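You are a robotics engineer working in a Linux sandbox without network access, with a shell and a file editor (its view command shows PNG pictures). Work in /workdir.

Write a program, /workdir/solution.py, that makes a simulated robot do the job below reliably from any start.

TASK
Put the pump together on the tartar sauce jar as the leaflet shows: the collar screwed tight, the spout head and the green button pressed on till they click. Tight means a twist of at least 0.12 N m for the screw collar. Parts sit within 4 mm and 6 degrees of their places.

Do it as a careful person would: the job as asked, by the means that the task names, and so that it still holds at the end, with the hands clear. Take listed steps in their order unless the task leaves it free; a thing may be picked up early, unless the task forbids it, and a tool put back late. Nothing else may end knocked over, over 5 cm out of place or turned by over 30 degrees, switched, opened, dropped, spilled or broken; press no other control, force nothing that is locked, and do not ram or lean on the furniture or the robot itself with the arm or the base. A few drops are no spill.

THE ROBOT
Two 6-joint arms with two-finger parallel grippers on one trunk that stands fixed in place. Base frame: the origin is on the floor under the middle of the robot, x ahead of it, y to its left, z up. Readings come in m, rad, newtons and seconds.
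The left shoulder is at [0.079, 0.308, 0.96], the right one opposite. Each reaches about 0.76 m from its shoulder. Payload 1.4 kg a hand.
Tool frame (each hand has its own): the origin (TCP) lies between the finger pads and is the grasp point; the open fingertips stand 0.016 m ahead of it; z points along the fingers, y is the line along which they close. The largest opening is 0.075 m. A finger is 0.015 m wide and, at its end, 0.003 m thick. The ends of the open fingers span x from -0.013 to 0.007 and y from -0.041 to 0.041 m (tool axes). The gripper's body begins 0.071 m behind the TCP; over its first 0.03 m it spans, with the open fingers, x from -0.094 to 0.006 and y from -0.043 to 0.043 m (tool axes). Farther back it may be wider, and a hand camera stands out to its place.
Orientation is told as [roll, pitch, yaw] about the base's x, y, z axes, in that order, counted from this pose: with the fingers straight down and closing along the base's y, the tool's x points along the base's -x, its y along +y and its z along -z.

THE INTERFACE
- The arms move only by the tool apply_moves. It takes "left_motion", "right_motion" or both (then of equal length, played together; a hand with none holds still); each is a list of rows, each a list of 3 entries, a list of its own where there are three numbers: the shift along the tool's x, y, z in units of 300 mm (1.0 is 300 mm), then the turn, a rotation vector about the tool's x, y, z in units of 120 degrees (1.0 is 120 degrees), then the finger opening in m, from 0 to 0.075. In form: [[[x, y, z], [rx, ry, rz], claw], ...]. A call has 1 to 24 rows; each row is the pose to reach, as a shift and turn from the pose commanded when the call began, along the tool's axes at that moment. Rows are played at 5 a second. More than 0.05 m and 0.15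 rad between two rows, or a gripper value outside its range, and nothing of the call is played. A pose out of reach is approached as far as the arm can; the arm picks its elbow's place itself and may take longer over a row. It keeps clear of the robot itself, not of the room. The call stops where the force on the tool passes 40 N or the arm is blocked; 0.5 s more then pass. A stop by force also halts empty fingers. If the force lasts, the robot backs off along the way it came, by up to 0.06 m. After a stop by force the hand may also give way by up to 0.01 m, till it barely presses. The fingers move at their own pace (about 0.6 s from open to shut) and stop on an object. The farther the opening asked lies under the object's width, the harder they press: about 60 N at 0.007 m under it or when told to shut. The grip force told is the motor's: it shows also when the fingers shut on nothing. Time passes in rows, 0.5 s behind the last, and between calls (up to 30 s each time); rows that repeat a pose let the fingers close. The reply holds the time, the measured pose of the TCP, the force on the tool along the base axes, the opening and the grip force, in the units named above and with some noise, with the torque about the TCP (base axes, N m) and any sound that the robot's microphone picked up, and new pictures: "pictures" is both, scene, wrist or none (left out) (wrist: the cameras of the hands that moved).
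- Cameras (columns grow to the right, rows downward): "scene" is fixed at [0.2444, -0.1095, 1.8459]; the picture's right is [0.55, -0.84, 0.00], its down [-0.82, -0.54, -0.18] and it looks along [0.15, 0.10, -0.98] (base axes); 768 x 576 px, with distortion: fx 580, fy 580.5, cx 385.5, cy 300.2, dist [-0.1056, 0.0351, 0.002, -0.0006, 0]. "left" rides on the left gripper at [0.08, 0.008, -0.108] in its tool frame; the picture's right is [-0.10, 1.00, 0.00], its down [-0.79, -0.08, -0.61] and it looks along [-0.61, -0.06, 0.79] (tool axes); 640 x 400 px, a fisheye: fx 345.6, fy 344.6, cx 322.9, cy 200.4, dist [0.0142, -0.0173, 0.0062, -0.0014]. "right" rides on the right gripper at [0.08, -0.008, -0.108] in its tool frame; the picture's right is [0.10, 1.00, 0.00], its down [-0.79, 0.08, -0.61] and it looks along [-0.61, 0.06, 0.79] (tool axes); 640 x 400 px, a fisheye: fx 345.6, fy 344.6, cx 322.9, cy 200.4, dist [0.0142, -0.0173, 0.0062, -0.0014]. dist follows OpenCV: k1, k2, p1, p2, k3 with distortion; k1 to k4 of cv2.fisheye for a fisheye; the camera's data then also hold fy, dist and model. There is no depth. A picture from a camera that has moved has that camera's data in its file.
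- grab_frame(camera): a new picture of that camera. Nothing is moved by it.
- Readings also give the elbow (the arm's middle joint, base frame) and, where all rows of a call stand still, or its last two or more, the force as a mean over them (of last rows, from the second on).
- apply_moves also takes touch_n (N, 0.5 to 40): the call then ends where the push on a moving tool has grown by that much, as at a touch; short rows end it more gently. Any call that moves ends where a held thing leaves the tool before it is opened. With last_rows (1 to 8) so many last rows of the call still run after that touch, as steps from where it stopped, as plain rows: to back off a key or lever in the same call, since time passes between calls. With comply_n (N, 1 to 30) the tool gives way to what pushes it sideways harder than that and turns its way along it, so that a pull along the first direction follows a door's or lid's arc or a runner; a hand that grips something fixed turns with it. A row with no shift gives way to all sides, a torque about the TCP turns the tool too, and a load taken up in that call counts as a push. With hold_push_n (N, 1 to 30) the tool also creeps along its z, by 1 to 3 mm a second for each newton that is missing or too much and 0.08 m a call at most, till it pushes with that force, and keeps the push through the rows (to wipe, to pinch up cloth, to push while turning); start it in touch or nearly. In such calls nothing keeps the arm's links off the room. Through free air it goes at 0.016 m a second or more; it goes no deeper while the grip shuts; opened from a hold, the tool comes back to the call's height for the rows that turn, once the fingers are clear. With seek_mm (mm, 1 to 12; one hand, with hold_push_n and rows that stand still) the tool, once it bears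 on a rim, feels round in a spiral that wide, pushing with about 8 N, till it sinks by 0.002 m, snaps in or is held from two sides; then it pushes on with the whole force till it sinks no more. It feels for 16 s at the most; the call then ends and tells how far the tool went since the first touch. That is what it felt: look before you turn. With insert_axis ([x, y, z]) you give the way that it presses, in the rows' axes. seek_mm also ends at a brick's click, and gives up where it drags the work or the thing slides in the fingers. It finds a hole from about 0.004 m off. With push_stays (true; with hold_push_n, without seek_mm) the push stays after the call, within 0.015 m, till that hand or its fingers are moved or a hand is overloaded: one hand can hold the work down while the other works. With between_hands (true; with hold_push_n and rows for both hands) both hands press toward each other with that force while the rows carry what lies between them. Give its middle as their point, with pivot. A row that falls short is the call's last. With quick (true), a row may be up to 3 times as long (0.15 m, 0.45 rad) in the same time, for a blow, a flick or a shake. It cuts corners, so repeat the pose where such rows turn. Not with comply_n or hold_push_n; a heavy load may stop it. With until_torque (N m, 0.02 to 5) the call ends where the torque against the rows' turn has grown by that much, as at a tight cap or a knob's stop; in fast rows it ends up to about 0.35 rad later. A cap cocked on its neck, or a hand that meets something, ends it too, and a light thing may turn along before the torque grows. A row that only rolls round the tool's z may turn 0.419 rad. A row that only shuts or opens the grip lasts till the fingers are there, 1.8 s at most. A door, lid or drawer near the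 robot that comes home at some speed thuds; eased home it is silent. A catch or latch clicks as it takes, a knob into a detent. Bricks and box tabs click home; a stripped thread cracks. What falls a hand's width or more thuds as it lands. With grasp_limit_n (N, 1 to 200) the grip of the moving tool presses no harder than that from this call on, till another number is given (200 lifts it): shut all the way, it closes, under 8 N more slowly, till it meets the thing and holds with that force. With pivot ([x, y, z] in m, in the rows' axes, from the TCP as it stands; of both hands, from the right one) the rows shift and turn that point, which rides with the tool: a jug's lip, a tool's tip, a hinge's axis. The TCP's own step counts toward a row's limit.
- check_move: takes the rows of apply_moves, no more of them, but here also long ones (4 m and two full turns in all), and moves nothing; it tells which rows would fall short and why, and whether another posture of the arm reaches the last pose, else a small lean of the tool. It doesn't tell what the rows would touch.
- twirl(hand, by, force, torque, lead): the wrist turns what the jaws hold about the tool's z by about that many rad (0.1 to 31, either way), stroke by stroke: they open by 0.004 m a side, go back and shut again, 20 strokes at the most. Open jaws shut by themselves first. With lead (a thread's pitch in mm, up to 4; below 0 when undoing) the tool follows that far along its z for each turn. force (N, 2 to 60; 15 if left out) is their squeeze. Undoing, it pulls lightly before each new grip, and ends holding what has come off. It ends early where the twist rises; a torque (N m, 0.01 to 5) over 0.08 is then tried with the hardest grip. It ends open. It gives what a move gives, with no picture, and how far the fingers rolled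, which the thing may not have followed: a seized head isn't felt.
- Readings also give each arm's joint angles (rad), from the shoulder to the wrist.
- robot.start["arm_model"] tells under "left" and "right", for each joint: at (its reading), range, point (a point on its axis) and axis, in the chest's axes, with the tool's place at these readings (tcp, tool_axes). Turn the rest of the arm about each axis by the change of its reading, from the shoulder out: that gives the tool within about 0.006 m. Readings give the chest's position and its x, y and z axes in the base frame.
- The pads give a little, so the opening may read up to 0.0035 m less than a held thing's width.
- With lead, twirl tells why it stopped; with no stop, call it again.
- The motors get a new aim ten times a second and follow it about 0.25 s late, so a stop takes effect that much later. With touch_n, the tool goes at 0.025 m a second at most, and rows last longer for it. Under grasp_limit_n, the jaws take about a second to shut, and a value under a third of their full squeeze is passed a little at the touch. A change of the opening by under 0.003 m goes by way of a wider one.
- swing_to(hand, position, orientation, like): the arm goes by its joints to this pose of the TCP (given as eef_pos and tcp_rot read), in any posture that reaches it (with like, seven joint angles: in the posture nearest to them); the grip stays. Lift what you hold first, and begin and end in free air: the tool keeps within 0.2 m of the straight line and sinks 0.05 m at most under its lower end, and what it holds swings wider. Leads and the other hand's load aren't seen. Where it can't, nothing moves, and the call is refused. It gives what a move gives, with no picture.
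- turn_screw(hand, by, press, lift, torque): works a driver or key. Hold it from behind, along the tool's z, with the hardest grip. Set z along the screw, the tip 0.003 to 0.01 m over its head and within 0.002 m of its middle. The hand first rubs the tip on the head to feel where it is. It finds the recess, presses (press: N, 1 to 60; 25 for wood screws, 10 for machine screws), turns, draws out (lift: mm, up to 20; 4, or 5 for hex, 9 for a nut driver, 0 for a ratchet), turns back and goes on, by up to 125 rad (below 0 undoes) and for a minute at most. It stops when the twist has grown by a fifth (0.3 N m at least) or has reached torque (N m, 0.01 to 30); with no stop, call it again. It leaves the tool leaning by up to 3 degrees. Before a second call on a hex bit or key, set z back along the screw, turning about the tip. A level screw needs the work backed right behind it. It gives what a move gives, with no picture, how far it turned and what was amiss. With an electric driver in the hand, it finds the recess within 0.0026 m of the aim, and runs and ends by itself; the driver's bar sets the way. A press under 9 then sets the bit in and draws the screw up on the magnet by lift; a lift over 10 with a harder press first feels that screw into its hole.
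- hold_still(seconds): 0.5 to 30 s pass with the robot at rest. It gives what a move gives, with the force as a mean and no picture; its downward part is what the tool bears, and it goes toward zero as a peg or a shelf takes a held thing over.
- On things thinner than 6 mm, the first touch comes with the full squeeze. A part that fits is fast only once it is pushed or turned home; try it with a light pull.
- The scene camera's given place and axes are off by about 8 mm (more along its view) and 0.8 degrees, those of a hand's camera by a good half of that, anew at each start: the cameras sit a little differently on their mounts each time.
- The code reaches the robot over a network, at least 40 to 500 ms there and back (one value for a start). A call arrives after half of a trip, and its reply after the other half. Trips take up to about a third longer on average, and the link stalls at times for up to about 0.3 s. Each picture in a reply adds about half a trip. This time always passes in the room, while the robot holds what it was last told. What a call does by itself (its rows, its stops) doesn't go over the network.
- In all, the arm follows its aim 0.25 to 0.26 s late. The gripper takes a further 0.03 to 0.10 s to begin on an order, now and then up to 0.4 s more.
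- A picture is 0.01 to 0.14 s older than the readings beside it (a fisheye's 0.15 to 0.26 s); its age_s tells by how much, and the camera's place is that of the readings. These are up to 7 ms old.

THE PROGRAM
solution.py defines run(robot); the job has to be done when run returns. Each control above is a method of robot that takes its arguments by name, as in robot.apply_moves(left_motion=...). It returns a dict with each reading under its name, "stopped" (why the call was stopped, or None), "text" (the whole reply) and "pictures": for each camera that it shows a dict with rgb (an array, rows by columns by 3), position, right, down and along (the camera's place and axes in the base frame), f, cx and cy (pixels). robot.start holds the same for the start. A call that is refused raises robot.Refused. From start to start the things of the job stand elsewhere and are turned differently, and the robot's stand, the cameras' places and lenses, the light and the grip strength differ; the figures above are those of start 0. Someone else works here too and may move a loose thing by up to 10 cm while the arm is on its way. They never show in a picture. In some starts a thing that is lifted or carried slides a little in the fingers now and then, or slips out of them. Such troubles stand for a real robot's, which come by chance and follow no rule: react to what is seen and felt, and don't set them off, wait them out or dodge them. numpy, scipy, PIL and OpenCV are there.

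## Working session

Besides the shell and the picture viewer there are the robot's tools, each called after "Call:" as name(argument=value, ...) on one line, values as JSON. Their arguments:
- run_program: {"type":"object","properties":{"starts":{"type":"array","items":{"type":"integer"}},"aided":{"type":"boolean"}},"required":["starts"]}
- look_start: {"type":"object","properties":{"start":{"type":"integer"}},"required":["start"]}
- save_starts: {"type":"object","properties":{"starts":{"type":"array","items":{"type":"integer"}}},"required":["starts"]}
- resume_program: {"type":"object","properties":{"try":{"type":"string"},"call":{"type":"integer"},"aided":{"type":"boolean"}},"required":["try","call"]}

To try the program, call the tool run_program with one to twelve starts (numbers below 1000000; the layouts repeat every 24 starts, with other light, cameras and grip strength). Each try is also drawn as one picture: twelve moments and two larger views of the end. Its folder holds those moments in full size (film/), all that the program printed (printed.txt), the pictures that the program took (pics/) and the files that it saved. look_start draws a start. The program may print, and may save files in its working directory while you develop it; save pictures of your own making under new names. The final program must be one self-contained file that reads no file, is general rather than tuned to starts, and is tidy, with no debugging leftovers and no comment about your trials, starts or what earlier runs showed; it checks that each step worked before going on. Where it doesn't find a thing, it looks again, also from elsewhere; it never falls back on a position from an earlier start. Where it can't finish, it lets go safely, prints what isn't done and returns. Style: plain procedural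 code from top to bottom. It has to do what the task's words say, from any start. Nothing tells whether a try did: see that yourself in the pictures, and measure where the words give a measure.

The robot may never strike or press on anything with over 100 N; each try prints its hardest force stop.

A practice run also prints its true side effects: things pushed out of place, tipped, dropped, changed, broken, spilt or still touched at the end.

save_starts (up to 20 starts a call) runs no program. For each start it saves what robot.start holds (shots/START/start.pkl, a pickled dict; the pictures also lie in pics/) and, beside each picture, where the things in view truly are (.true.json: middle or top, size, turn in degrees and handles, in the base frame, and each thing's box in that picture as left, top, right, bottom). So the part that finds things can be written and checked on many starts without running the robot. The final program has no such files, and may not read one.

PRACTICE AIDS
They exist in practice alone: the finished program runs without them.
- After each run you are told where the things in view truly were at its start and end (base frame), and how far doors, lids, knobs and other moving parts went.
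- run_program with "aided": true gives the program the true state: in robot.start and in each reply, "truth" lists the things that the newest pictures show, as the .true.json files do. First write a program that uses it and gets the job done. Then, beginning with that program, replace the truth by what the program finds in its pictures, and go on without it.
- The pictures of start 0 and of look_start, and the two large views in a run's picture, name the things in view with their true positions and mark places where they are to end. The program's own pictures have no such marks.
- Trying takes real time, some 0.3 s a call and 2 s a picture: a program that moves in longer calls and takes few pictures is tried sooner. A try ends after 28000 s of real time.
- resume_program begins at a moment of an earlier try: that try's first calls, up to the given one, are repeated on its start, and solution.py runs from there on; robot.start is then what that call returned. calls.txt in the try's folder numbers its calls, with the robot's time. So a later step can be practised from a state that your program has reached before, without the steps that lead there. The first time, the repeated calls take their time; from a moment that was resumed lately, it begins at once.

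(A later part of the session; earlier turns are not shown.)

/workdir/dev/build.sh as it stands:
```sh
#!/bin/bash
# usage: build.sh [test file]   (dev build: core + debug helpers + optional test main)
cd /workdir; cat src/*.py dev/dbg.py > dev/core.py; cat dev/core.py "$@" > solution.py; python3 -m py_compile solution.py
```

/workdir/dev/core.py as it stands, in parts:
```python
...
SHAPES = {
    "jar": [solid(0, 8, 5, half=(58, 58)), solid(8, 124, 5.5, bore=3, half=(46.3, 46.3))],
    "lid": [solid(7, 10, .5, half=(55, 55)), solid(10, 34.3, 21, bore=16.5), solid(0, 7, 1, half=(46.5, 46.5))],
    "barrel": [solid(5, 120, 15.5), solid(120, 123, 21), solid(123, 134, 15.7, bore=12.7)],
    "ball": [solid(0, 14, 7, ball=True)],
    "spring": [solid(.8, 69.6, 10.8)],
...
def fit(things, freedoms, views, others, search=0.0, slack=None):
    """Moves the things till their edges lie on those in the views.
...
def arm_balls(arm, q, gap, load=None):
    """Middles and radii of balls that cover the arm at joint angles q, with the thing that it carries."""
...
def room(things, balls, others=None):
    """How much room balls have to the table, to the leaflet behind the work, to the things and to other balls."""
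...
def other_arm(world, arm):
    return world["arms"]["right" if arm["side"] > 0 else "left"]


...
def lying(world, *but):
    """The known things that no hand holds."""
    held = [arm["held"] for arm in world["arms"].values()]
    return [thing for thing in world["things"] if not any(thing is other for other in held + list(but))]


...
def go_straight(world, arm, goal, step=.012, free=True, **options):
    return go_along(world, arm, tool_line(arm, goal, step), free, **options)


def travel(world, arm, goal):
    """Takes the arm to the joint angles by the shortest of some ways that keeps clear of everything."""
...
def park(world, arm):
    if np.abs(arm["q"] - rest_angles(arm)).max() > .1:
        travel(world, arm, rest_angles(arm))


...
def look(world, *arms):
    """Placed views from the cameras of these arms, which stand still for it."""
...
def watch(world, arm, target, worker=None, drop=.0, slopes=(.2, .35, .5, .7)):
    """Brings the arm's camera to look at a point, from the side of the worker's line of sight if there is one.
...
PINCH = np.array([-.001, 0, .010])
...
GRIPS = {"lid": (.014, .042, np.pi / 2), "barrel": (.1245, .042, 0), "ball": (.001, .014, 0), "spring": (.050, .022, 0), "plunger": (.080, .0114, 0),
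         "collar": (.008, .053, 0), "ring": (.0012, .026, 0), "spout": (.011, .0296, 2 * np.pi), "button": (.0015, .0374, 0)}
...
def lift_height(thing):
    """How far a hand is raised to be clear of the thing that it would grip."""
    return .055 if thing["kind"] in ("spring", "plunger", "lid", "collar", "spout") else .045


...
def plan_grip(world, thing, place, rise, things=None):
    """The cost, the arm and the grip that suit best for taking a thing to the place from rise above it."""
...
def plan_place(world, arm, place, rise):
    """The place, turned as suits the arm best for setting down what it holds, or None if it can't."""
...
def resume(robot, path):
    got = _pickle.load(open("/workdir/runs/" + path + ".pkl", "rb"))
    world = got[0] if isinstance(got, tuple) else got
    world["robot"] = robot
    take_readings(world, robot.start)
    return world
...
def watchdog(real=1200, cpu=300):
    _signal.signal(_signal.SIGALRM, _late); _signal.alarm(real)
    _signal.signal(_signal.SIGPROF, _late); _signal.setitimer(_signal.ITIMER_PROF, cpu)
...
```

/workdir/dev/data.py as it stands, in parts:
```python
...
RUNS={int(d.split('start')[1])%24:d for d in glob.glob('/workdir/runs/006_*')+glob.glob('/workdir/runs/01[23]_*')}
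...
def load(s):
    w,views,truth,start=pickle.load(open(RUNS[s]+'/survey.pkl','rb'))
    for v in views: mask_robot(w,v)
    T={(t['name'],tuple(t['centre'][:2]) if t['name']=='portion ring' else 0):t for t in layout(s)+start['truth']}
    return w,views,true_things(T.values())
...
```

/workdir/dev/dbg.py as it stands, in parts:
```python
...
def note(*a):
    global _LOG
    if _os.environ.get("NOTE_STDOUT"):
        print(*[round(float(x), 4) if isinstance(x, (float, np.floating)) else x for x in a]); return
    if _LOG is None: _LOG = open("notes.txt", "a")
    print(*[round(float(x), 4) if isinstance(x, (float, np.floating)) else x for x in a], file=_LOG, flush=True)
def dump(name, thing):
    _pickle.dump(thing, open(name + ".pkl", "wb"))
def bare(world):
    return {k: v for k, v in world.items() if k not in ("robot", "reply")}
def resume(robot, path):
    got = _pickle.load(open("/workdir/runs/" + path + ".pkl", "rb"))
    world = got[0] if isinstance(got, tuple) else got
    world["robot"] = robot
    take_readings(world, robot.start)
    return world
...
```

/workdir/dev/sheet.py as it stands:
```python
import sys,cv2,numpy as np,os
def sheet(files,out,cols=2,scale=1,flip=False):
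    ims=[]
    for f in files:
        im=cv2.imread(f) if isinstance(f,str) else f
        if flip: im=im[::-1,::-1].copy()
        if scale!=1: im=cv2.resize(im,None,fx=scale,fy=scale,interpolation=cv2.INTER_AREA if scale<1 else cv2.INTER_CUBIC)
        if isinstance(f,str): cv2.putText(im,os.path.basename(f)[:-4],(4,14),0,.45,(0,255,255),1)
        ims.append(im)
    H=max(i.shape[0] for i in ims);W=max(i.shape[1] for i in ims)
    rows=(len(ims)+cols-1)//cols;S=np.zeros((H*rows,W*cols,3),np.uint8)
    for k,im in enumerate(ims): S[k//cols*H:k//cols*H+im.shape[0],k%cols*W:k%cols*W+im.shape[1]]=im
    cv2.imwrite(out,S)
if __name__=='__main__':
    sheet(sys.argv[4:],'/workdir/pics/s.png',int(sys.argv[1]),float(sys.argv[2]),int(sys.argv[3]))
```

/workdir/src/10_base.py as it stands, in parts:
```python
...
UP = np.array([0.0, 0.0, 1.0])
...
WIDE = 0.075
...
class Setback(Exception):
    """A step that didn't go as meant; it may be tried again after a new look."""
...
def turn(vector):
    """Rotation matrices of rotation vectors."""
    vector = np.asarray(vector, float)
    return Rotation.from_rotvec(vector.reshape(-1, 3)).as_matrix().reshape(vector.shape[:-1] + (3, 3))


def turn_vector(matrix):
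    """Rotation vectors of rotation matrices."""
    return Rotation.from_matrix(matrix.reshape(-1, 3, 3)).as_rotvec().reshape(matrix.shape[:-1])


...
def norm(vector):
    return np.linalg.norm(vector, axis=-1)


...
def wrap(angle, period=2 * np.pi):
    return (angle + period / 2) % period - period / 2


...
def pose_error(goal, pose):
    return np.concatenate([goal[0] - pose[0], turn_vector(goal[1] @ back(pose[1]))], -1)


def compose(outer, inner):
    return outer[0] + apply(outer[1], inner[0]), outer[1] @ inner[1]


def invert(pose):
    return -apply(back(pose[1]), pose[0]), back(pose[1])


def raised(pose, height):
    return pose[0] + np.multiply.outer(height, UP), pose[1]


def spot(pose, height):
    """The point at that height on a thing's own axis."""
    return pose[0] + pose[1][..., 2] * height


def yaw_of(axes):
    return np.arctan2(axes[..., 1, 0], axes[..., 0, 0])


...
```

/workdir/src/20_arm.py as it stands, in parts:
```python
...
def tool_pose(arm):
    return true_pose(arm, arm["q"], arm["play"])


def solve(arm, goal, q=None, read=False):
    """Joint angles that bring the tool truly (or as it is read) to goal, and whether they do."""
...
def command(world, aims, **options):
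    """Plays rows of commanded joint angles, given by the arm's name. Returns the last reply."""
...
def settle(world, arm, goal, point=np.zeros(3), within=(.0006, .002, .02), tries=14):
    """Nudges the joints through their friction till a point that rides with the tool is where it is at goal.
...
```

```bash
cd /workdir; cat > src/60_act.py <<'E'
# ---------------------------------------------------------------- taking and setting down

def set_fingers(world, arm, opening, **options):
    arm["opening"] = opening
    return command(world, {arm["name"]: [arm["aim"]] * 2}, **options)


def freedom(*spreads, axes=np.eye(3), about=np.zeros(3)):
    """Shifts along and turns about the axes, the turns round a point that far from the thing's origin."""
    columns = np.kron(np.eye(2), axes) * spreads
    columns[:3] += np.cross(about, columns[3:].T).T
    return columns


def take(world, arm, thing, grip):
    """Grips a thing and lifts it clear."""
    kind, things = thing["kind"], lying(world, thing)
    width, lift, goal = GRIPS[kind][1], lift_height(thing), compose(thing["pose"], grip)
    park(world, other_arm(world, arm))
    roomy = room(things, arm_balls(arm, solve(arm, raised(goal, .003))[0], width + .026)) > 0
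    arm["opening"] = min(width + (.024 if roomy else .014), WIDE)
    travel(world, arm, solve(arm, raised(goal, lift))[0])
    before = thing["pose"]
    fit([thing], [freedom(.002, .002, .0003, .003, .003, .03 * (kind in ("lid", "spout")))], look(world, arm), things, .006)
    note("take", kind, arm["name"], "score", thing["score"], thing["seen"], "moved", pose_error(thing["pose"], before) * 1e3)  #DBG
    if thing["score"] < .15 or norm(thing["pose"][0] - before[0]) > .006:
        thing["lost"] = True
        raise Setback(f"the {kind} isn't where it was")
    goal = compose(thing["pose"], grip)
    go_straight(world, arm, raised(goal, .006))
    settle(world, arm, goal, PINCH, (.0013, .0012, .03))
    set_fingers(world, arm, 0, grasp_limit_n=30)
    note("gripped", kind, arm["gap"], world["reply"][arm["name"] + "_gripper_force"], pose_error(goal, tool_pose(arm)) * 1e3)  #DBG
    if not .65 * width < arm["gap"] < width + .003:
        set_fingers(world, arm, min(width + .014, WIDE))
        go_straight(world, arm, raised(goal, lift))
        thing["lost"] = True
        raise Setback(f"the fingers missed the {kind}")
    position, axes = compose(invert(tool_pose(arm)), thing["pose"])
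    centred = position - [0, spot((position, axes), GRIPS[kind][0] + .008)[1], 0]
    arm["held"] = thing
    thing.update({"grasp": (centred, axes), "least gap": arm["gap"] - .012 * (arm["gap"] > .036 and kind == "barrel") - .004})
    go_straight(world, arm, raised(tool_pose(arm), .02), .005)
    go_straight(world, arm, raised(goal, lift))


def hold_pose(arm, place):
    """The tool's pose that brings what it holds to the place."""
    return compose(place, invert(arm["held"]["grasp"]))


def let_go(world, arm, rise):
    """Opens the fingers a little and draws the hand up."""
    arm["held"] = None
    set_fingers(world, arm, min(arm["gap"] + .016, WIDE))
    go_straight(world, arm, raised(tool_pose(arm), rise), .008)


def set_down(world, arm, place):
    """Stands what the hand holds at the place."""
    thing = arm["held"]
    place = plan_place(world, arm, place, .04)
    if place is None:
        raise Setback(f"the {thing['kind']} can't be set down there")
    travel(world, arm, solve(arm, hold_pose(arm, raised(place, .04)))[0])
    go_straight(world, arm, hold_pose(arm, raised(place, .008)))
    settle(world, arm, hold_pose(arm, raised(place, .004)), thing["grasp"][0], (.003, .002, .03), 5)
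    go_straight(world, arm, hold_pose(arm, raised(place, -.003)), .003, free=False)
    note("set down", thing["kind"], pose_error(thing["pose"], place) * 1e3, arm["force"])  #DBG
    thing["pose"] = np.r_[thing["pose"][0][:2], place[0][2]], place[1]
    let_go(world, arm, lift_height(thing))


# ---------------------------------------------------------------- setting parts in

# For each part: what it goes on or into, the height of the mouth there, how high up the part it meets that, and how deep it goes.
MOUNTS = {"lid": ("jar", .124, 0, .007), "barrel": ("lid", .0343, 0, .120), "ball": ("barrel", .134, 0, -.001), "spring": ("barrel", .134, 0, .046),
          "plunger": ("barrel", .134, 0, .042), "collar": ("plunger", .1043, 0, .075), "ring": ("plunger", .1043, 0, .045),
          "spout": ("plunger", .1043, 0, .010), "button": ("spout", .0385, 0, .004)}


def named(world, kind):
    return next(thing for thing in world["things"] if thing["kind"] == kind)


def mouth_pose(world, kind):
    """Where a part is when it just meets what it goes on or into."""
    base, height, lead, _ = MOUNTS[kind]
    axes = named(world, "jar")["pose"][1]
    return spot(named(world, base)["pose"], height) - UP * lead, turn(yaw_of(axes) * UP)


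def measure(world, arm, watcher, search):
    """Finds how the held part lies in the fingers and where its base is, with both hands' cameras."""
    thing = arm["held"]
    base, views = named(world, MOUNTS[thing["kind"]][0]), look(world, arm, watcher)
    thing["pose"] = compose(tool_pose(arm), thing["grasp"])
    position, axes = tool_pose(arm)
    about, twist = position + axes @ PINCH - thing["pose"][0], .04 * (thing["kind"] in ("lid", "spout"))
    anchors = [other for other in world["things"] if other["kind"] in ("jar", "lid") and other is not thing and other is not base]
    wobble = .03 if base["kind"] in ("plunger", "spout") else .003
    freedoms = [freedom(.003, .002, .002, .02, .06, .02 + twist, axes=axes, about=about), freedom(.001, .001, .0005, wobble, wobble, .01)]
    freedoms += [freedom(.0004, .0004, .0002, .001, .001, .004) for _ in anchors]
    slack = [freedom(*[.0007] * 3, *[.002] * 3) * (1 if view["ties"] > 25 else 4) for view in views]
    before = thing["pose"], base["pose"], views[0]["pose"], views[1]["pose"]  #DBG
    fit([thing, base] + anchors, freedoms, views, lying(world, base, *anchors), search, slack)
    note("measure", [(t["kind"], round(t["score"], 2), int(t["seen"])) for t in [thing, base] + anchors], *[pose_error(b["pose"], a) * 1e3 for a, b in zip(before, [thing, base] + views)])  #DBG
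    for view in views: view["fitted"] = [dict(t) for t in world["things"]]  #DBG
    note("   truth", [(t["name"][-7:], t["centre"], t["tilt"], t["yaw"]) for t in world["reply"].get("truth", []) if t["centre"][2] > .8])  #DBG
    thing["grasp"] = compose(invert(tool_pose(arm)), thing["pose"])


def line_up(world, arm):
    """Brings the held part to just over its place, true to a fraction of a millimetre. Returns that place."""
    thing, watcher = arm["held"], other_arm(world, arm)
    kind, depth = thing["kind"], MOUNTS[thing["kind"]][3]
    seat = plan_place(world, arm, raised(mouth_pose(world, kind), -depth), depth + .025)
    if seat is None:
        raise Setback(f"the {kind} can't be set in as it is held")
    travel(world, arm, solve(arm, hold_pose(arm, raised(seat, depth + .025)))[0])
    if not watch(world, watcher, mouth_pose(world, kind)[0] + UP * .01, arm, depth + .03):
        raise Setback("no view of the work")
    measure(world, arm, watcher, .006)
    for count in range(5):
        spin = wrap(yaw_of(mouth_pose(world, kind)[1]) - yaw_of(seat[1]), GRIPS[kind][2]) if GRIPS[kind][2] else 0
        mouth = mouth_pose(world, kind)[0], turn(spin * UP) @ seat[1]
        error = pose_error(raised(mouth, .004), thing["pose"])
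        note("line up", kind, count, error * 1e3)  #DBG
        if norm(error[:2]) < .0006 and abs(error[2]) < .003 and norm(error[3:]) < .02:
            break
        if error[2] < -.008:
            go_straight(world, arm, hold_pose(arm, raised(mouth, .007)), .008)
        settle(world, arm, hold_pose(arm, raised(mouth, .004)), thing["grasp"][0], (.0005, .0018, .012))
        measure(world, arm, watcher, 0)
    return mouth


E
cat >> dev/dbg.py <<'E'

class Counted:
    def __init__(s, robot, n=0): s._r, s.n, s.start, s.Refused = robot, n, robot.start, robot.Refused
    def __getattr__(s, k):
        f = getattr(s._r, k)
        def g(**a):
            s.n += 1
            return f(**a)
        return g
def checkpoint(world, tag):
    note("CHECKPOINT", tag, "call", world["robot"].n, "t", world["reply"]["t"], "cpu", _time.process_time())
    dump(tag, dict({k: v for k, v in bare(world).items() if k not in ("shots", "log", "views")}, n=world["robot"].n))
def dump_shots(world):
    keep = ("rgb", "pose", "name", "f", "fy", "cx", "cy", "dist", "model", "arms", "q", "play", "gap", "truth", "fitted", "ties", "t", "given", "aim")
    dump("shots", dict(bare(world), views=None, shots=[{k: v[k] for k in keep if k in v} for v in world.get("shots", [])]))
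KIND={'steel sauce jar':'jar','square jar lid':'lid','pump barrel':'barrel','valve ball':'ball','pump spring':'spring','pump plunger':'plunger','portion ring':'ring','screw collar':'collar','spout head':'spout','push button':'button','grey pump board':'pump board','grey spout board':'spout board'}
def tell(world, *kinds):
    r = world["reply"]
    note("   truth", [(KIND[t["name"]], t["centre"], t["foot_top_z"], t["tilt"], t["yaw"]) for t in r.get("truth", []) if t["name"] in KIND and (KIND[t["name"]] in kinds or not kinds and t["centre"][2] > .79)])
E
cat > dev/mkworld.py <<'E'
# a calibrated world with things placed from the truth and refined in the survey's views
from data import *
import sys
s=int(sys.argv[1]);w,views,T=load(s)
for t in T:
    if t['kind']=='spout': t['pose']=(t['pose'][0]*[1,1,0]+[0,0,max(.74,t['pose'][0][2]+.003)],t['pose'][1])
for t in sorted(T,key=lambda t:-SHAPES[t['kind']][0]['size']):
    k=t['kind'];tl=.002+np.radians(t['tilt']);b=t['pose']
    fit([t],[freedom(.003,.003,.0003+tl*.02,tl,tl,.02)],views[:16],[o for o in T if o is not t],.008)
    print(k,round(t['score'],2),t['pose'][0]*1e3,pose_error(t['pose'],b)*1e3)
w['things']=[dict(kind=t['kind'],pose=t['pose']) for t in T];w['n']=11
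pickle.dump(w,open(RUNS[s]+'/world.pkl','wb'));print(RUNS[s])
E
python3 - <<'E'
s=open('/workdir/dev/dbg.py').read()
s=s.replace('''    world["robot"] = robot
''','''    world["robot"] = Counted(robot, world.get("n", 0))
''')
open('/workdir/dev/dbg.py','w').write(s)
E
dev/build.sh; cd dev; for s in 22 20 16; do timeout 100 python3 mkworld.py $s; done
```

```text
spout board 0.43 [ 441.5  -278.28  740.  ] [-3.5  -3.28 -0.   -2.98  5.13 -5.72]
pump board 0.46 [457.87 228.4  739.67] [-0.13 -3.6  -0.33  3.94  2.42 -7.68]
jar 0.47 [471.47 -22.8  740.53] [-2.53 -3.8   0.53 -0.49  0.48 -6.47]
lid 0.5 [564.31 276.97 748.13] [  0.31  -4.03   0.13  -0.63   2.04 -11.86]
barrel 0.4 [582.18  55.09 739.18] [-1.82 -3.91 -0.82  0.54  3.08 -0.21]
spring 0.56 [303.02  62.97 739.97] [-1.98 -2.03 -0.03  0.16  0.19 -0.  ]
collar 0.66 [354.08 -88.81 740.04] [-2.92 -2.81  0.04 -0.97  0.53 -0.21]
spout 0.37 [ 455.12 -434.75  743.5 ] [-5.53 -0.6   0.5  84.66 35.66  0.73]
button 0.44 [ 544.38 -392.94  742.88] [  -1.62   -1.94    3.88  136.15 -342.79  -13.83]
plunger 0.49 [ 521.52 -213.79  747.85] [-3.48 -3.79 -0.15  0.29  0.82  0.  ]
ring 0.6 [598.89 -13.41 739.49] [-2.11 -4.41 -0.51  0.04  0.4  -0.01]
ring 0.64 [297.56 -69.58 740.1 ] [-2.44 -2.58  0.1   0.03  0.02 -0.01]
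ball 0.33 [286.5  233.93 739.66] [-0.5   0.93 -0.34 -0.   -0.    0.16]
/workdir/runs/013_start22
spout board 0.48 [ 436.82 -181.65  739.9 ] [-8.18 -6.65 -0.1  -3.46  4.96 -6.97]
pump board 0.46 [458.86 299.84 739.75] [ -3.14  -6.16  -0.25   0.42   3.42 -21.02]
jar 0.44 [456.67  35.16 740.74] [-6.33 -5.84  0.74 -1.93  1.2  -6.95]
lid 0.5 [486.48 214.   748.75] [-4.52 -6.    0.75 -0.36  1.43 -3.62]
barrel 0.43 [352.07 161.62 740.61] [-4.93 -4.38  0.61 -0.81  2.42 -0.27]
spring 0.46 [348.89 -17.97 739.95] [-7.11 -5.97 -0.05  0.03  0.84  0.01]
collar 0.66 [ 373.38 -182.21  748.42] [-8.62 -6.21  0.42 -0.97  0.63 -0.32]
spout 0.39 [332.17  73.42 741.79] [ -5.8   -5.26   1.79 -21.29  -9.5  -19.08]
button 0.58 [ 531.73 -180.37  747.92] [-8.27 -7.37 -0.08 -0.12  0.48 -0.07]
plunger 0.5 [ 517.14 -117.2   747.92] [-7.86 -7.2  -0.08  0.05  2.11 -0.01]
ring 0.58 [593.09  35.22 739.64] [-6.91 -7.78 -0.36  0.13  0.39 -0.02]
ring 0.58 [565.25 -31.41 739.73] [-6.75 -7.41 -0.27  0.17  0.2  -0.01]
ball 0.14 [ 296.53 -117.8   739.96] [ 5.53 -0.8  -0.04  0.    0.02 -0.05]
/workdir/runs/013_start20
pump board 0.38 [438.41 184.92 738.59] [-6.59 -0.08 -1.41  5.33  3.53 -0.96]
spout board 0.33 [ 442.27 -273.89  738.77] [-2.73  1.11 -1.23 -0.4   4.38  7.32]
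jar 0.37 [473.01 -73.7  740.1 ] [-4.99  1.3   0.1  -1.25  3.66  0.11]
lid 0.37 [528.11 225.07 746.58] [-6.89  1.07 -1.42  0.88  2.3   4.18]
barrel 0.35 [508.5  345.79 739.11] [-7.5   0.79 -0.89  1.04 -0.39 -0.03]
spring 0.5 [333.18 -33.65 739.59] [-4.82  0.35 -0.41  0.63  1.71 -0.01]
collar 0.56 [ 299.27 -105.65  739.47] [-3.73  0.35 -0.53  0.81  0.09 -0.04]
spout 0.41 [ 456.67 -444.59  740.77] [-1.86  1.49  0.77  4.53 -4.29 16.08]
button 0.48 [ 445.48 -196.86  747.  ] [-3.52  1.14 -1.    0.21  0.16 -0.01]
plunger 0.25 [ 522.27 -208.1   747.69] [-2.73  1.9  -0.31  0.34 -0.44 -0.01]
ring 0.54 [563.16  36.05 739.72] [-6.84  3.05 -0.28  0.3   0.21 -0.02]
ring 0.4 [ 561.71 -335.14  747.72] [-4.29  0.86 -0.28  0.    0.1   0.01]
ball 0.22 [382.77  87.45 747.93] [-5.23  1.45 -0.07 -0.   -0.02 -0.01]
/workdir/runs/013_start16
```

```bash
cd /workdir; cat > dev/t_m1.py <<'E'
def do(world, kind, k=0):
    thing = [t for t in world["things"] if t["kind"] == kind][k]; depth = MOUNTS[kind][3]
    cost, arm, grip_ = plan_grip(world, thing, raised(mouth_pose(world, kind), -depth), depth + .03)
    note("PLAN", kind, cost, arm and arm["name"], world.get("dbg"))
    take(world, arm, thing, grip_); checkpoint(world, kind + str(k) + "_taken")
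    mouth = line_up(world, arm); checkpoint(world, kind + str(k) + "_lined")
    return thing, arm, mouth
def sink(world, arm, mouth, depths, pics=False):
    for d in depths:
        r = go_straight(world, arm, hold_pose(arm, raised(mouth, -d)), .004, free=False, **({"pictures": "wrist"} if pics else {}))
        note(" sink", d, pose_error(arm["held"]["pose"], mouth) * 1e3, "F", arm["force"], r["text"][r["text"].find("sound"):][:80] if "sound" in r["text"] else "")
        if pics: tell(world)
def run(robot):
    watchdog(2400, 600)
    world = resume(robot, "013_start22/world")
    try:
        for kind, ds in (("lid", (.003, .008, .014)), ("barrel", (.006, .03, .07, .11, .125)), ("ball", (-.001,)), ("spring", (.004, .02, .046)), ("plunger", (.004, .02, .04, .05))):
            thing, arm, mouth = do(world, kind)
            sink(world, arm, mouth, ds)
            if kind in ("ball", "spring"): world["things"] = [t for t in world["things"] if t is not thing]
            let_go(world, arm, .05)
            views = look(world, arm, other_arm(world, arm)); tell(world)
            if kind not in ("ball", "spring"):
                b = thing["pose"]; fit([thing], [freedom(.002, .002, .003, .02, .02, .02)], views, lying(world, thing), .004)
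                note("SEATED", kind, thing["score"], thing["pose"][0] * 1e3, turn_vector(thing["pose"][1]), pose_error(thing["pose"], b) * 1e3)
            checkpoint(world, kind + "_done")
    finally:
        dump_shots(world)
E
dev/build.sh dev/t_m1.py
```

```text
(no output)
```

Call:
resume_program(try="013_start22", call=11, aided=true)

```text
start 22: the program crashed; ended at 256 s after 124 calls; force stops 1, the hardest at 40 N; side effects: pump ball on the floor; picture: runs/014_start22/film.png
truly, at the start (base frame, m): steel sauce jar middle [0.474, -0.019, 0.802], turned -90.0 degrees; square jar lid middle [0.564, 0.281, 0.765], turned 18.0 degrees; pump barrel middle [0.584, 0.059, 0.807], turned 174.0 degrees; valve ball middle [0.287, 0.233, 0.747], turned -161.0 degrees; pump spring middle [0.305, 0.065, 0.775], turned 90.0 degrees; pump plunger middle [0.525, -0.21, 0.801], turned -90.0 degrees; portion ring middle [0.601, -0.009, 0.745], turned 157.0 degrees; portion ring middle [0.3, -0.067, 0.745], turned 1.0 degrees; screw collar middle [0.357, -0.086, 0.755], turned 89.0 degrees; spout head middle [0.444, -0.4, 0.762], turned -64.0 degrees; push button middle [0.546, -0.391, 0.754], turned -78.0 degrees; grey spout board middle [0.445, -0.275, 0.75], turned -90.0 degrees; grey pump board middle [0.458, 0.232, 0.755], turned -89.0 degrees
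truly, at the end (base frame, m): steel sauce jar middle [0.474, -0.019, 0.802], turned -90.0 degrees; square jar lid middle [0.475, -0.02, 0.875], turned 0.0 degrees; pump barrel middle [0.476, -0.02, 0.842], turned 165.0 degrees; valve ball middle [0.165, 0.245, 0.007], turned -165.0 degrees; pump spring middle [0.305, 0.065, 0.775], turned 90.0 degrees; pump plunger middle [0.525, -0.21, 0.801], turned -90.0 degrees; portion ring middle [0.601, -0.009, 0.745], turned 157.0 degrees; portion ring middle [0.3, -0.067, 0.745], turned 1.0 degrees; screw collar middle [0.357, -0.086, 0.755], turned 89.0 degrees; spout head middle [0.444, -0.4, 0.762], turned -64.0 degrees; push button middle [0.546, -0.391, 0.754], turned -78.0 degrees; grey pump board middle [0.458, 0.232, 0.755], turned -89.0 degrees
Traceback (most recent call last):
  File "solution.py", line 1327, in run
    thing, arm, mouth = do(world, kind)
                        ~~^^^^^^^^^^^^^
  File "solution.py", line 1314, in do
    take(world, arm, thing, grip_); checkpoint(world, kind + str(k) + "_taken")
    ~~~~^^^^^^^^^^^^^^^^^^^^^^^^^^
  File "solution.py", line 1116, in take
    go_straight(world, arm, raised(tool_pose(arm), .02), .005)
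    ~~~~~~~~~~~^^^^^^^^^^^^^^^^^^^^^^^^^^^^^^^^^^^^^^^^^^^^^^^
  File "solution.py", line 907, in go_straight
    return go_along(world, arm, tool_line(arm, goal, step), free, **options)
  File "solution.py", line 900, in go_along
    check_hold(arm)
    ~~~~~~~~~~^^^^^
  File "solution.py", line 895, in check_hold
    raise Setback(f"the {thing['kind']} slipped out of the fingers")
<run_path>.Setback: the ball slipped out of the fingers
```

```bash
cd /workdir; cat runs/014*/notes.txt | cut -c1-330
```

```text
PLAN lid 1.0489 left [330.  23.]
travel left 0 spare 0.01 ends [35. 35.] rows 17
  look left 0 ties 42 [ 0.07 -0.01  0.12 -0.39 -0.63  0.45]
take lid left score 0.4935 122 moved [ 0.29 -0.18 -0.2  -0.62  0.08 -1.29]
  settled 2 [-0.13 -0.48 -0.63 -2.12 -1.35  3.18]
gripped lid 0.0426 27.9 [-1.94 -1.66 -0.84  1.22  6.06  0.1 ]
CHECKPOINT lid0_taken call 19 t 68.2 cpu 3.6567
travel left 5 spare 0.002 ends [35.   24.96] rows 17
watch right 0.8 0.2 0.28 2.4298
travel right 0 spare 0.01 ends [35. 35.] rows 16
  look left 1 ties 20 [ 0.02 -0.12 -0.69  2.77  0.11 -1.55]
  look right 2 ties 0 [-0.  0.  0.  0.  0.  0.]
measure [('lid', np.float64(0.49), 269), ('jar', np.float64(0.52), 160)] [-1.77 -0.59 -0.64  3.38  0.36  3.23] [ 0.15  0.33 -0.08  1.07 -0.55 -1.28] [-0.53 -0.6   0.19  0.93  2.03 -4.03] [ 1.64 -0.01  2.99 -8.15 -1.11  1.04]
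   truth [('uce jar', [0.474, -0.019, 0.802], 0, -90.0), ('jar lid', [0.465, -0.02, 0.898], 2, 0.0), (' barrel', [0.584, 0.059, 0.807], 0, 174.0), ('plunger', [0.525, -0.21, 0.801], 0, -90.0), ('leaflet', [0.793, -0.043, 0.873], 0, -86.0)]
line up lid 0 [  7.89   0.04 -12.2  -21.3  -25.03   4.47]
  settled 7 [ 0.32  0.25  0.73 -0.84 -2.49  4.17]
  look left 3 ties 13 [ 0.01  0.11  0.07  1.45 -0.67 -0.57]
  look right 4 ties 0 [-0.  0.  0.  0. -0. -0.]
measure [('lid', np.float64(0.43), 269), ('jar', np.float64(0.49), 143)] [  0.56   0.59  -0.72  -0.09 -10.3   -0.22] [-0.18 -0.1   0.04  0.68  0.61  5.36] [-0.4  -0.71 -1.58  6.84 -1.03 -4.88] [ 0.94  0.5   1.42 -8.32 -5.59 -0.35]
   truth [('uce jar', [0.474, -0.019, 0.802], 0, -90.0), ('jar lid', [0.474, -0.019, 0.885], 1, 0.0), (' barrel', [0.584, 0.059, 0.807], 0, 174.0), ('plunger', [0.525, -0.21, 0.801], 0, -90.0), ('leaflet', [0.793, -0.043, 0.873], 0, -86.0)]
line up lid 1 [-0.28 -0.67  1.35 -1.2   7.83 10.11]
  unsettled [0.65 0.02 1.72 2.66 3.08 2.93]
  look left 5 ties 13 [-0.15  0.11  0.2  -0.08 -0.45  1.09]
  look right 6 ties 0 [ 0. -0. -0. -0. -0.  0.]
measure [('lid', np.float64(0.46), 270), ('jar', np.float64(0.5), 132)] [ 0.71  0.42  0.44 -1.3  -0.89  7.57] [-0.31 -0.01 -0.07  0.8  -0.55 -1.26] [ 0.27 -0.47 -1.    7.77  0.23 -2.98] [ 1.24 -0.62  2.49 -9.43 -2.82  0.29]
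   truth [('uce jar', [0.474, -0.019, 0.802], 0, -90.0), ('jar lid', [0.473, -0.019, 0.885], 0, 1.0), (' barrel', [0.584, 0.059, 0.807], 0, 174.0), ('plunger', [0.525, -0.21, 0.801], 0, -90.0), ('leaflet', [0.793, -0.043, 0.873], 0, -86.0)]
line up lid 2 [-0.01 -0.15  0.92  5.27  6.01 -6.11]
CHECKPOINT lid0_lined call 46 t 106.9 cpu 9.3055
 sink 0.003 [ 0.47  1.2  -6.33  4.52  3.6   5.53] F [-1.7  1.6 -1.1] 
 sink 0.008 [ 1.65  0.31 -6.41 -2.97 -4.29  4.9 ] F [ 5.  -3.9  1.5] 
 sink 0.014 [ 1.64  0.64 -7.26 -5.22 -5.47  4.79] F [ 0.  -0.5  6.3] 
  look left 7 ties 25 [ 0.06  0.48 -0.11  2.61 -0.24  1.65]
  look right 8 ties 0 [ 0. -0. -0.  0.  0. -0.]
   truth [('jar', [0.474, -0.019, 0.802], [0.74, 0.865], 0, -90.0), ('lid', [0.474, -0.019, 0.875], [0.858, 0.893], 0, 0.0), ('barrel', [0.584, 0.059, 0.807], [0.74, 0.874], 0, 174.0), ('plunger', [0.525, -0.21, 0.801], [0.748, 0.853], 0, -90.0)]
SEATED lid 0.3223 [473.76 -22.37 856.98] [-0.   -0.01  0.  ] [ 1.   -0.18 -0.18  3.6  -1.01 -0.91]
CHECKPOINT lid_done call 52 t 116.2 cpu 10.7664
PLAN barrel 0.6957 left [165.  42.]
travel right 0 spare 0.01 ends [35. 35.] rows 16
travel left 0 spare 0.0024 ends [35. 35.] rows 5
  look left 9 ties 20 [ 0.09 -0.02  0.28  1.16 -1.9  -1.41]
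take barrel left score 0.3351 88 moved [-0.57  0.21 -0.05  0.29  0.01 -0.  ]
  settled 3 [-1.24  0.37  0.29 -1.21 -1.6   2.62]
gripped barrel 0.0297 28.2 [-0.11  1.06  1.19 -2.44 -4.34  2.88]
CHECKPOINT barrel0_taken call 62 t 138.4 cpu 14.3526
travel left 81 spare 0.0049 ends [35.  29.9] rows 13
watch right 0.8 0.2 0.28 2.4431
travel right 0 spare 0.01 ends [35. 35.] rows 16
  look left 10 ties 20 [ 0.01 -0.04  0.11 -1.47  0.06  0.17]
  look right 11 ties 0 [ 0. -0. -0. -0. -0.  0.]
measure [('barrel', np.float64(0.36), 186), ('lid', np.float64(0.43), 136), ('jar', np.float64(0.43), 18)] [-0.12  0.25 -0.43 -1.3  -7.48 -0.21] [-0.19  0.8  -0.03  2.31  2.9   3.72] [-1.01  0.73  0.79  2.45  4.41  0.08] [ -1.07   0.06   0.14 -12.98 -15.78   0.48]
   truth [('uce jar', [0.474, -0.019, 0.802], 0, -90.0), ('jar lid', [0.474, -0.019, 0.875], 0, 0.0), (' barrel', [0.473, -0.023, 0.98], 1, 165.0), ('plunger', [0.525, -0.21, 0.801], 0, -90.0), ('leaflet', [0.793, -0.043, 0.873], 0, -86.0)]
line up barrel 0 [  2.48   2.32 -16.62  -1.59   3.53   4.52]
  settled 6 [-0.03 -0.38 -0.6  -5.19  0.15  3.39]
  look left 12 ties 28 [ 0.11 -0.19  0.01  0.59  0.11  0.01]
  look right 13 ties 0 [-0.  0.  0.  0.  0.  0.]
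measure [('barrel', np.float64(0.33), 191), ('lid', np.float64(0.39), 137), ('jar', np.float64(0.47), 22)] [ 0.88  0.45 -0.28  6.05 -2.48 -0.17] [0.03 0.   0.05 1.59 2.32 0.71] [-0.14  0.34 -0.06  0.62  0.36  0.31] [ -0.81  -0.16   0.04 -10.04 -14.96  -0.25]
   truth [('uce jar', [0.474, -0.019, 0.802], 0, -90.0), ('jar lid', [0.474, -0.019, 0.875], 0, 0.0), (' barrel', [0.476, -0.02, 0.963], 1, 165.0), ('plunger', [0.525, -0.21, 0.801], 0, -90.0), ('leaflet', [0.793, -0.043, 0.873], 0, -86.0)]
line up barrel 1 [ -0.72  -0.55  -0.19 -11.64   2.35   3.48]
  settled 1 [-0.03  0.16 -0.06 -7.8  -2.75  7.94]
  look left 14 ties 26 [ 0.01 -0.46 -0.05  0.43 -0.89 -2.47]
  look right 15 ties 0 [-0.  0.  0.  0. -0. -0.]
measure [('barrel', np.float64(0.33), 190), ('lid', np.float64(0.39), 136), ('jar', np.float64(0.5), 27)] [-0.31 -0.64 -0.06 -0.   -0.13 -0.11] [0.14 0.17 0.06 1.73 2.17 3.38] [-0.11  0.14 -0.23  0.36  0.47  0.06] [ -0.64   0.35   0.28  -8.84 -13.48  -1.56]
   truth [('uce jar', [0.474, -0.019, 0.802], 0, -90.0), ('jar lid', [0.474, -0.019, 0.875], 0, 0.0), (' barrel', [0.475, -0.022, 0.963], 1, 164.0), ('plunger', [0.525, -0.21, 0.801], 0, -90.0), ('leaflet', [0.793, -0.043, 0.873], 0, -86.0)]
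line up barrel 2 [ 0.61  1.24  0.15 -8.   -2.32  8.31]
  unsettled [ 0.54 -0.58  0.73 -7.02 -6.28  2.26]
  look left 16 ties 22 [ 0.05 -0.23  0.09  0.63 -0.61 -0.77]
  look right 17 ties 0 [-0.  0.  0.  0. -0. -0.]
measure [('barrel', np.float64(0.32), 189), ('lid', np.float64(0.4), 138), ('jar', np.float64(0.5), 27)] [ 0.13  0.38 -0.52  0.48  0.02 -0.2 ] [-0.27 -0.1  -0.04  1.17  1.58  0.79] [-0.38 -0.01 -0.03  5.    3.2   0.42] [ -0.48   0.6    0.21  -8.05 -12.85  -1.  ]
   truth [('uce jar', [0.474, -0.019, 0.802], 0, -90.0), ('jar lid', [0.474, -0.019, 0.875], 0, 0.0), (' barrel', [0.475, -0.019, 0.963], 1, 165.0), ('plunger', [0.525, -0.21, 0.801], 0, -90.0), ('leaflet', [0.793, -0.043, 0.873], 0, -86.0)]
line up barrel 3 [ 0.33 -0.76  1.22 -7.62 -6.35  2.9 ]
  settled 12 [-0.33  0.06  0.95 -3.58 -4.71  2.53]
  look left 18 ties 27 [ 0.11 -0.26 -0.19  2.95 -0.01  0.34]
  look right 19 ties 0 [-0.  0.  0.  0.  0.  0.]
measure [('barrel', np.float64(0.33), 191), ('lid', np.float64(0.39), 138), ('jar', np.float64(0.49), 26)] [ 0.24  0.61  0.03  2.59 -0.31 -0.32] [ 0.14 -0.39  0.08  0.87  1.55 -2.1 ] [-0.14  0.24 -0.18  0.72  0.55  0.22] [ -0.33  -0.07   0.2   -6.55 -12.23  -0.09]
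   truth [('uce jar', [0.474, -0.019, 0.802], 0, -90.0), ('jar lid', [0.474, -0.019, 0.875], 0, 0.0), (' barrel', [0.476, -0.02, 0.962], 1, 165.0), ('plunger', [0.525, -0.21, 0.801], 0, -90.0), ('leaflet', [0.793, -0.043, 0.873], 0, -86.0)]
line up barrel 4 [-0.26 -0.82  1.19 -7.06 -4.72  2.5 ]
  settled 2 [-0.06 -0.4   0.98 -8.27 -2.6   4.49]
  look left 20 ties 25 [-0.02 -0.18 -0.11  1.1  -0.37 -0.74]
  look right 21 ties 0 [ 0. -0.  0.  0.  0.  0.]
measure [('barrel', np.float64(0.31), 190), ('lid', np.float64(0.39), 138), ('jar', np.float64(0.5), 29)] [-0.46 -0.21 -0.57 -0.61  2.5  -0.19] [-0.01  0.05 -0.02  0.84  1.12  1.68] [-0.23  0.1  -0.18  4.6   4.16  0.43] [ -0.32   0.57   0.33  -6.9  -11.67  -1.7 ]
   truth [('uce jar', [0.474, -0.019, 0.802], 0, -90.0), ('jar lid', [0.474, -0.019, 0.875], 0, 0.0), (' barrel', [0.475, -0.02, 0.963], 1, 165.0), ('plunger', [0.525, -0.21, 0.801], 0, -90.0), ('leaflet', [0.793, -0.043, 0.873], 0, -86.0)]
CHECKPOINT barrel0_lined call 106 t 201.2 cpu 27.8406
 sink 0.006 [-1.78  1.86 -6.22  8.71  7.61 -6.08] F [ 4.9 -3.2  2.2] 
 sink 0.03 [ -1.36   0.48 -26.53   2.94   0.89  -5.75] F [ 3.4 -3.2  2.4] 
 sink 0.07 [ -2.34   1.72 -73.77   8.53   9.77  -3.23] F [-0.2 -0.9  1.1] 
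 sink 0.11 [  -2.31    0.82 -110.89    6.86    7.14   -3.84] F [-0.1  0.1  1.8] 
 sink 0.125 [  -0.22   -1.08 -118.64    2.16   -0.56   -1.98] F [-1.5  0.9  7.5] 
  look left 22 ties 13 [-0.03 -0.01 -0.01 -0.58 -0.   -0.33]
  look right 23 ties 0 [-0.  0.  0.  0. -0. -0.]
   truth [('jar', [0.474, -0.019, 0.802], [0.74, 0.865], 0, -90.0), ('lid', [0.475, -0.02, 0.875], [0.858, 0.893], 0, 0.0), ('barrel', [0.476, -0.02, 0.842], [0.775, 0.909], 0, 165.0), ('plunger', [0.525, -0.21, 0.801], [0.748, 0.853], 0, -90.0)]
SEATED barrel 0.2435 [473.78 -23.43 771.97] [-0.01  0.    2.87] [ 0.25 -0.25 -0.78 -5.14 -5.59  0.08]
CHECKPOINT barrel_done call 114 t 219.5 cpu 29.3773
PLAN ball 0.9253 right [225.  30.]
travel left 0 spare 0.01 ends [35. 35.] rows 25
travel right 0 spare 0.0092 ends [35. 35.] rows 15
  look right 24 ties 0 [0. 0. 0. 0. 0. 0.]
take ball right score 0.1602 20 moved [ 1.58  0.76  0.05 -0.01  0.02  0.  ]
  unsettled [  2.13   0.61  -3.22   6.35 -20.47  -2.87]
STOPPED stopped in row 1 (right hand): the force on the tool passed its limit at 40 N (the readings are from after the stop); the commanded pose is now the measured one
gripped ball 0.0102 0.1 [ -4.21 -13.52  -6.54 -48.89   3.79   0.72]
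```

```bash
cd /workdir; ls -l --time-style=full-iso runs/014*/ | cut -c30-; tail -5 runs/014*/notes.txt | cut -c1-300; cat runs/014*/printed.txt | head; for d in runs/012* runs/013*; do echo $d $(stat -c %y $d/survey.pkl | cut -c12-19) $(stat -c %y $d/solution.py | cut -c12-19) $(stat -c %y $d/film.png | cut -c12-19); done; tail -12 runs/014*/calls.txt
```

```text
3057 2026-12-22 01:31:37.705164228 +0000 barrel0_lined.pkl
3057 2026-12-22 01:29:28.614284266 +0000 barrel0_taken.pkl
3144 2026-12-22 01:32:13.659919099 +0000 barrel_done.pkl
3083 1970-01-01 00:00:00.000000000 +0000 calls.txt
4096 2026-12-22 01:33:21.471921436 +0000 film
2473 1970-01-01 00:00:00.000000000 +0000 film.png
2523 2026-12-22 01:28:45.640508301 +0000 lid0_lined.pkl
2159 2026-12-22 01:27:36.471909546 +0000 lid0_taken.pkl
2586 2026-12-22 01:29:00.792187030 +0000 lid_done.pkl
9540 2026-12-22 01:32:59.039920663 +0000 notes.txt
4096 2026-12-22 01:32:39.305179118 +0000 pics
1072 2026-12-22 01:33:01.283920741 +0000 printed.txt
9364 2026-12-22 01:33:01.279920740 +0000 shots.pkl
2951 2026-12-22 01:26:19.063568427 +0000 solution.py
  look right 24 ties 0 [0. 0. 0. 0. 0. 0.]
take ball right score 0.1602 20 moved [ 1.58  0.76  0.05 -0.01  0.02  0.  ]
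  unsettled [  2.13   0.61  -3.22   6.35 -20.47  -2.87]
STOPPED stopped in row 1 (right hand): the force on the tool passed its limit at 40 N (the readings are from after the stop); the commanded pose is now the measured one
gripped ball 0.0102 0.1 [ -4.21 -13.52  -6.54 -48.89   3.79   0.72]
Traceback (most recent call last):
  File "solution.py", line 1327, in run
    thing, arm, mouth = do(world, kind)
                        ~~^^^^^^^^^^^^^
  File "solution.py", line 1314, in do
    take(world, arm, thing, grip_); checkpoint(world, kind + str(k) + "_taken")
runs/012_start27 01:01:39 00:59:00 00:00:00
runs/012_start28 01:00:03 00:57:22 00:00:00
runs/012_start29 01:01:27 00:58:12 00:00:00
runs/012_start30 01:01:23 00:58:14 00:00:00
runs/012_start31 01:01:35 00:58:59 00:00:00
runs/012_start32 01:00:25 00:57:25 00:00:00
runs/012_start33 01:01:40 00:59:00 00:00:00
runs/012_start34 01:00:36 00:57:25 00:00:00
runs/012_start35 01:01:16 00:58:10 00:00:00
runs/012_start36 01:01:18 00:58:11 00:00:00
runs/012_start37 01:00:30 00:57:25 00:00:00
runs/013_start14 01:05:36 01:03:40 00:00:00
runs/013_start15 01:05:03 01:02:24 00:00:00
runs/013_start16 01:05:36 01:03:40 00:00:00
runs/013_start17 01:04:59 01:02:25 00:00:00
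runs/013_start18 01:05:34 01:03:05 00:00:00
runs/013_start19 01:05:04 01:02:22 00:00:00
runs/013_start20 01:05:33 01:03:04 00:00:00
runs/013_start21 01:05:03 01:02:25 00:00:00
runs/013_start22 01:05:35 01:03:04 00:00:00
runs/013_start23 01:05:31 01:03:00 00:00:00
124 242.6 s apply_moves
125 243.6 s apply_moves
126 244.7 s apply_moves
127 245.7 s apply_moves
128 246.8 s apply_moves
129 247.8 s apply_moves
130 248.9 s apply_moves
131 249.9 s apply_moves
132 251.0 s apply_moves
133 252.0 s apply_moves
134 253.9 s apply_moves
135 255.8 s apply_moves
```

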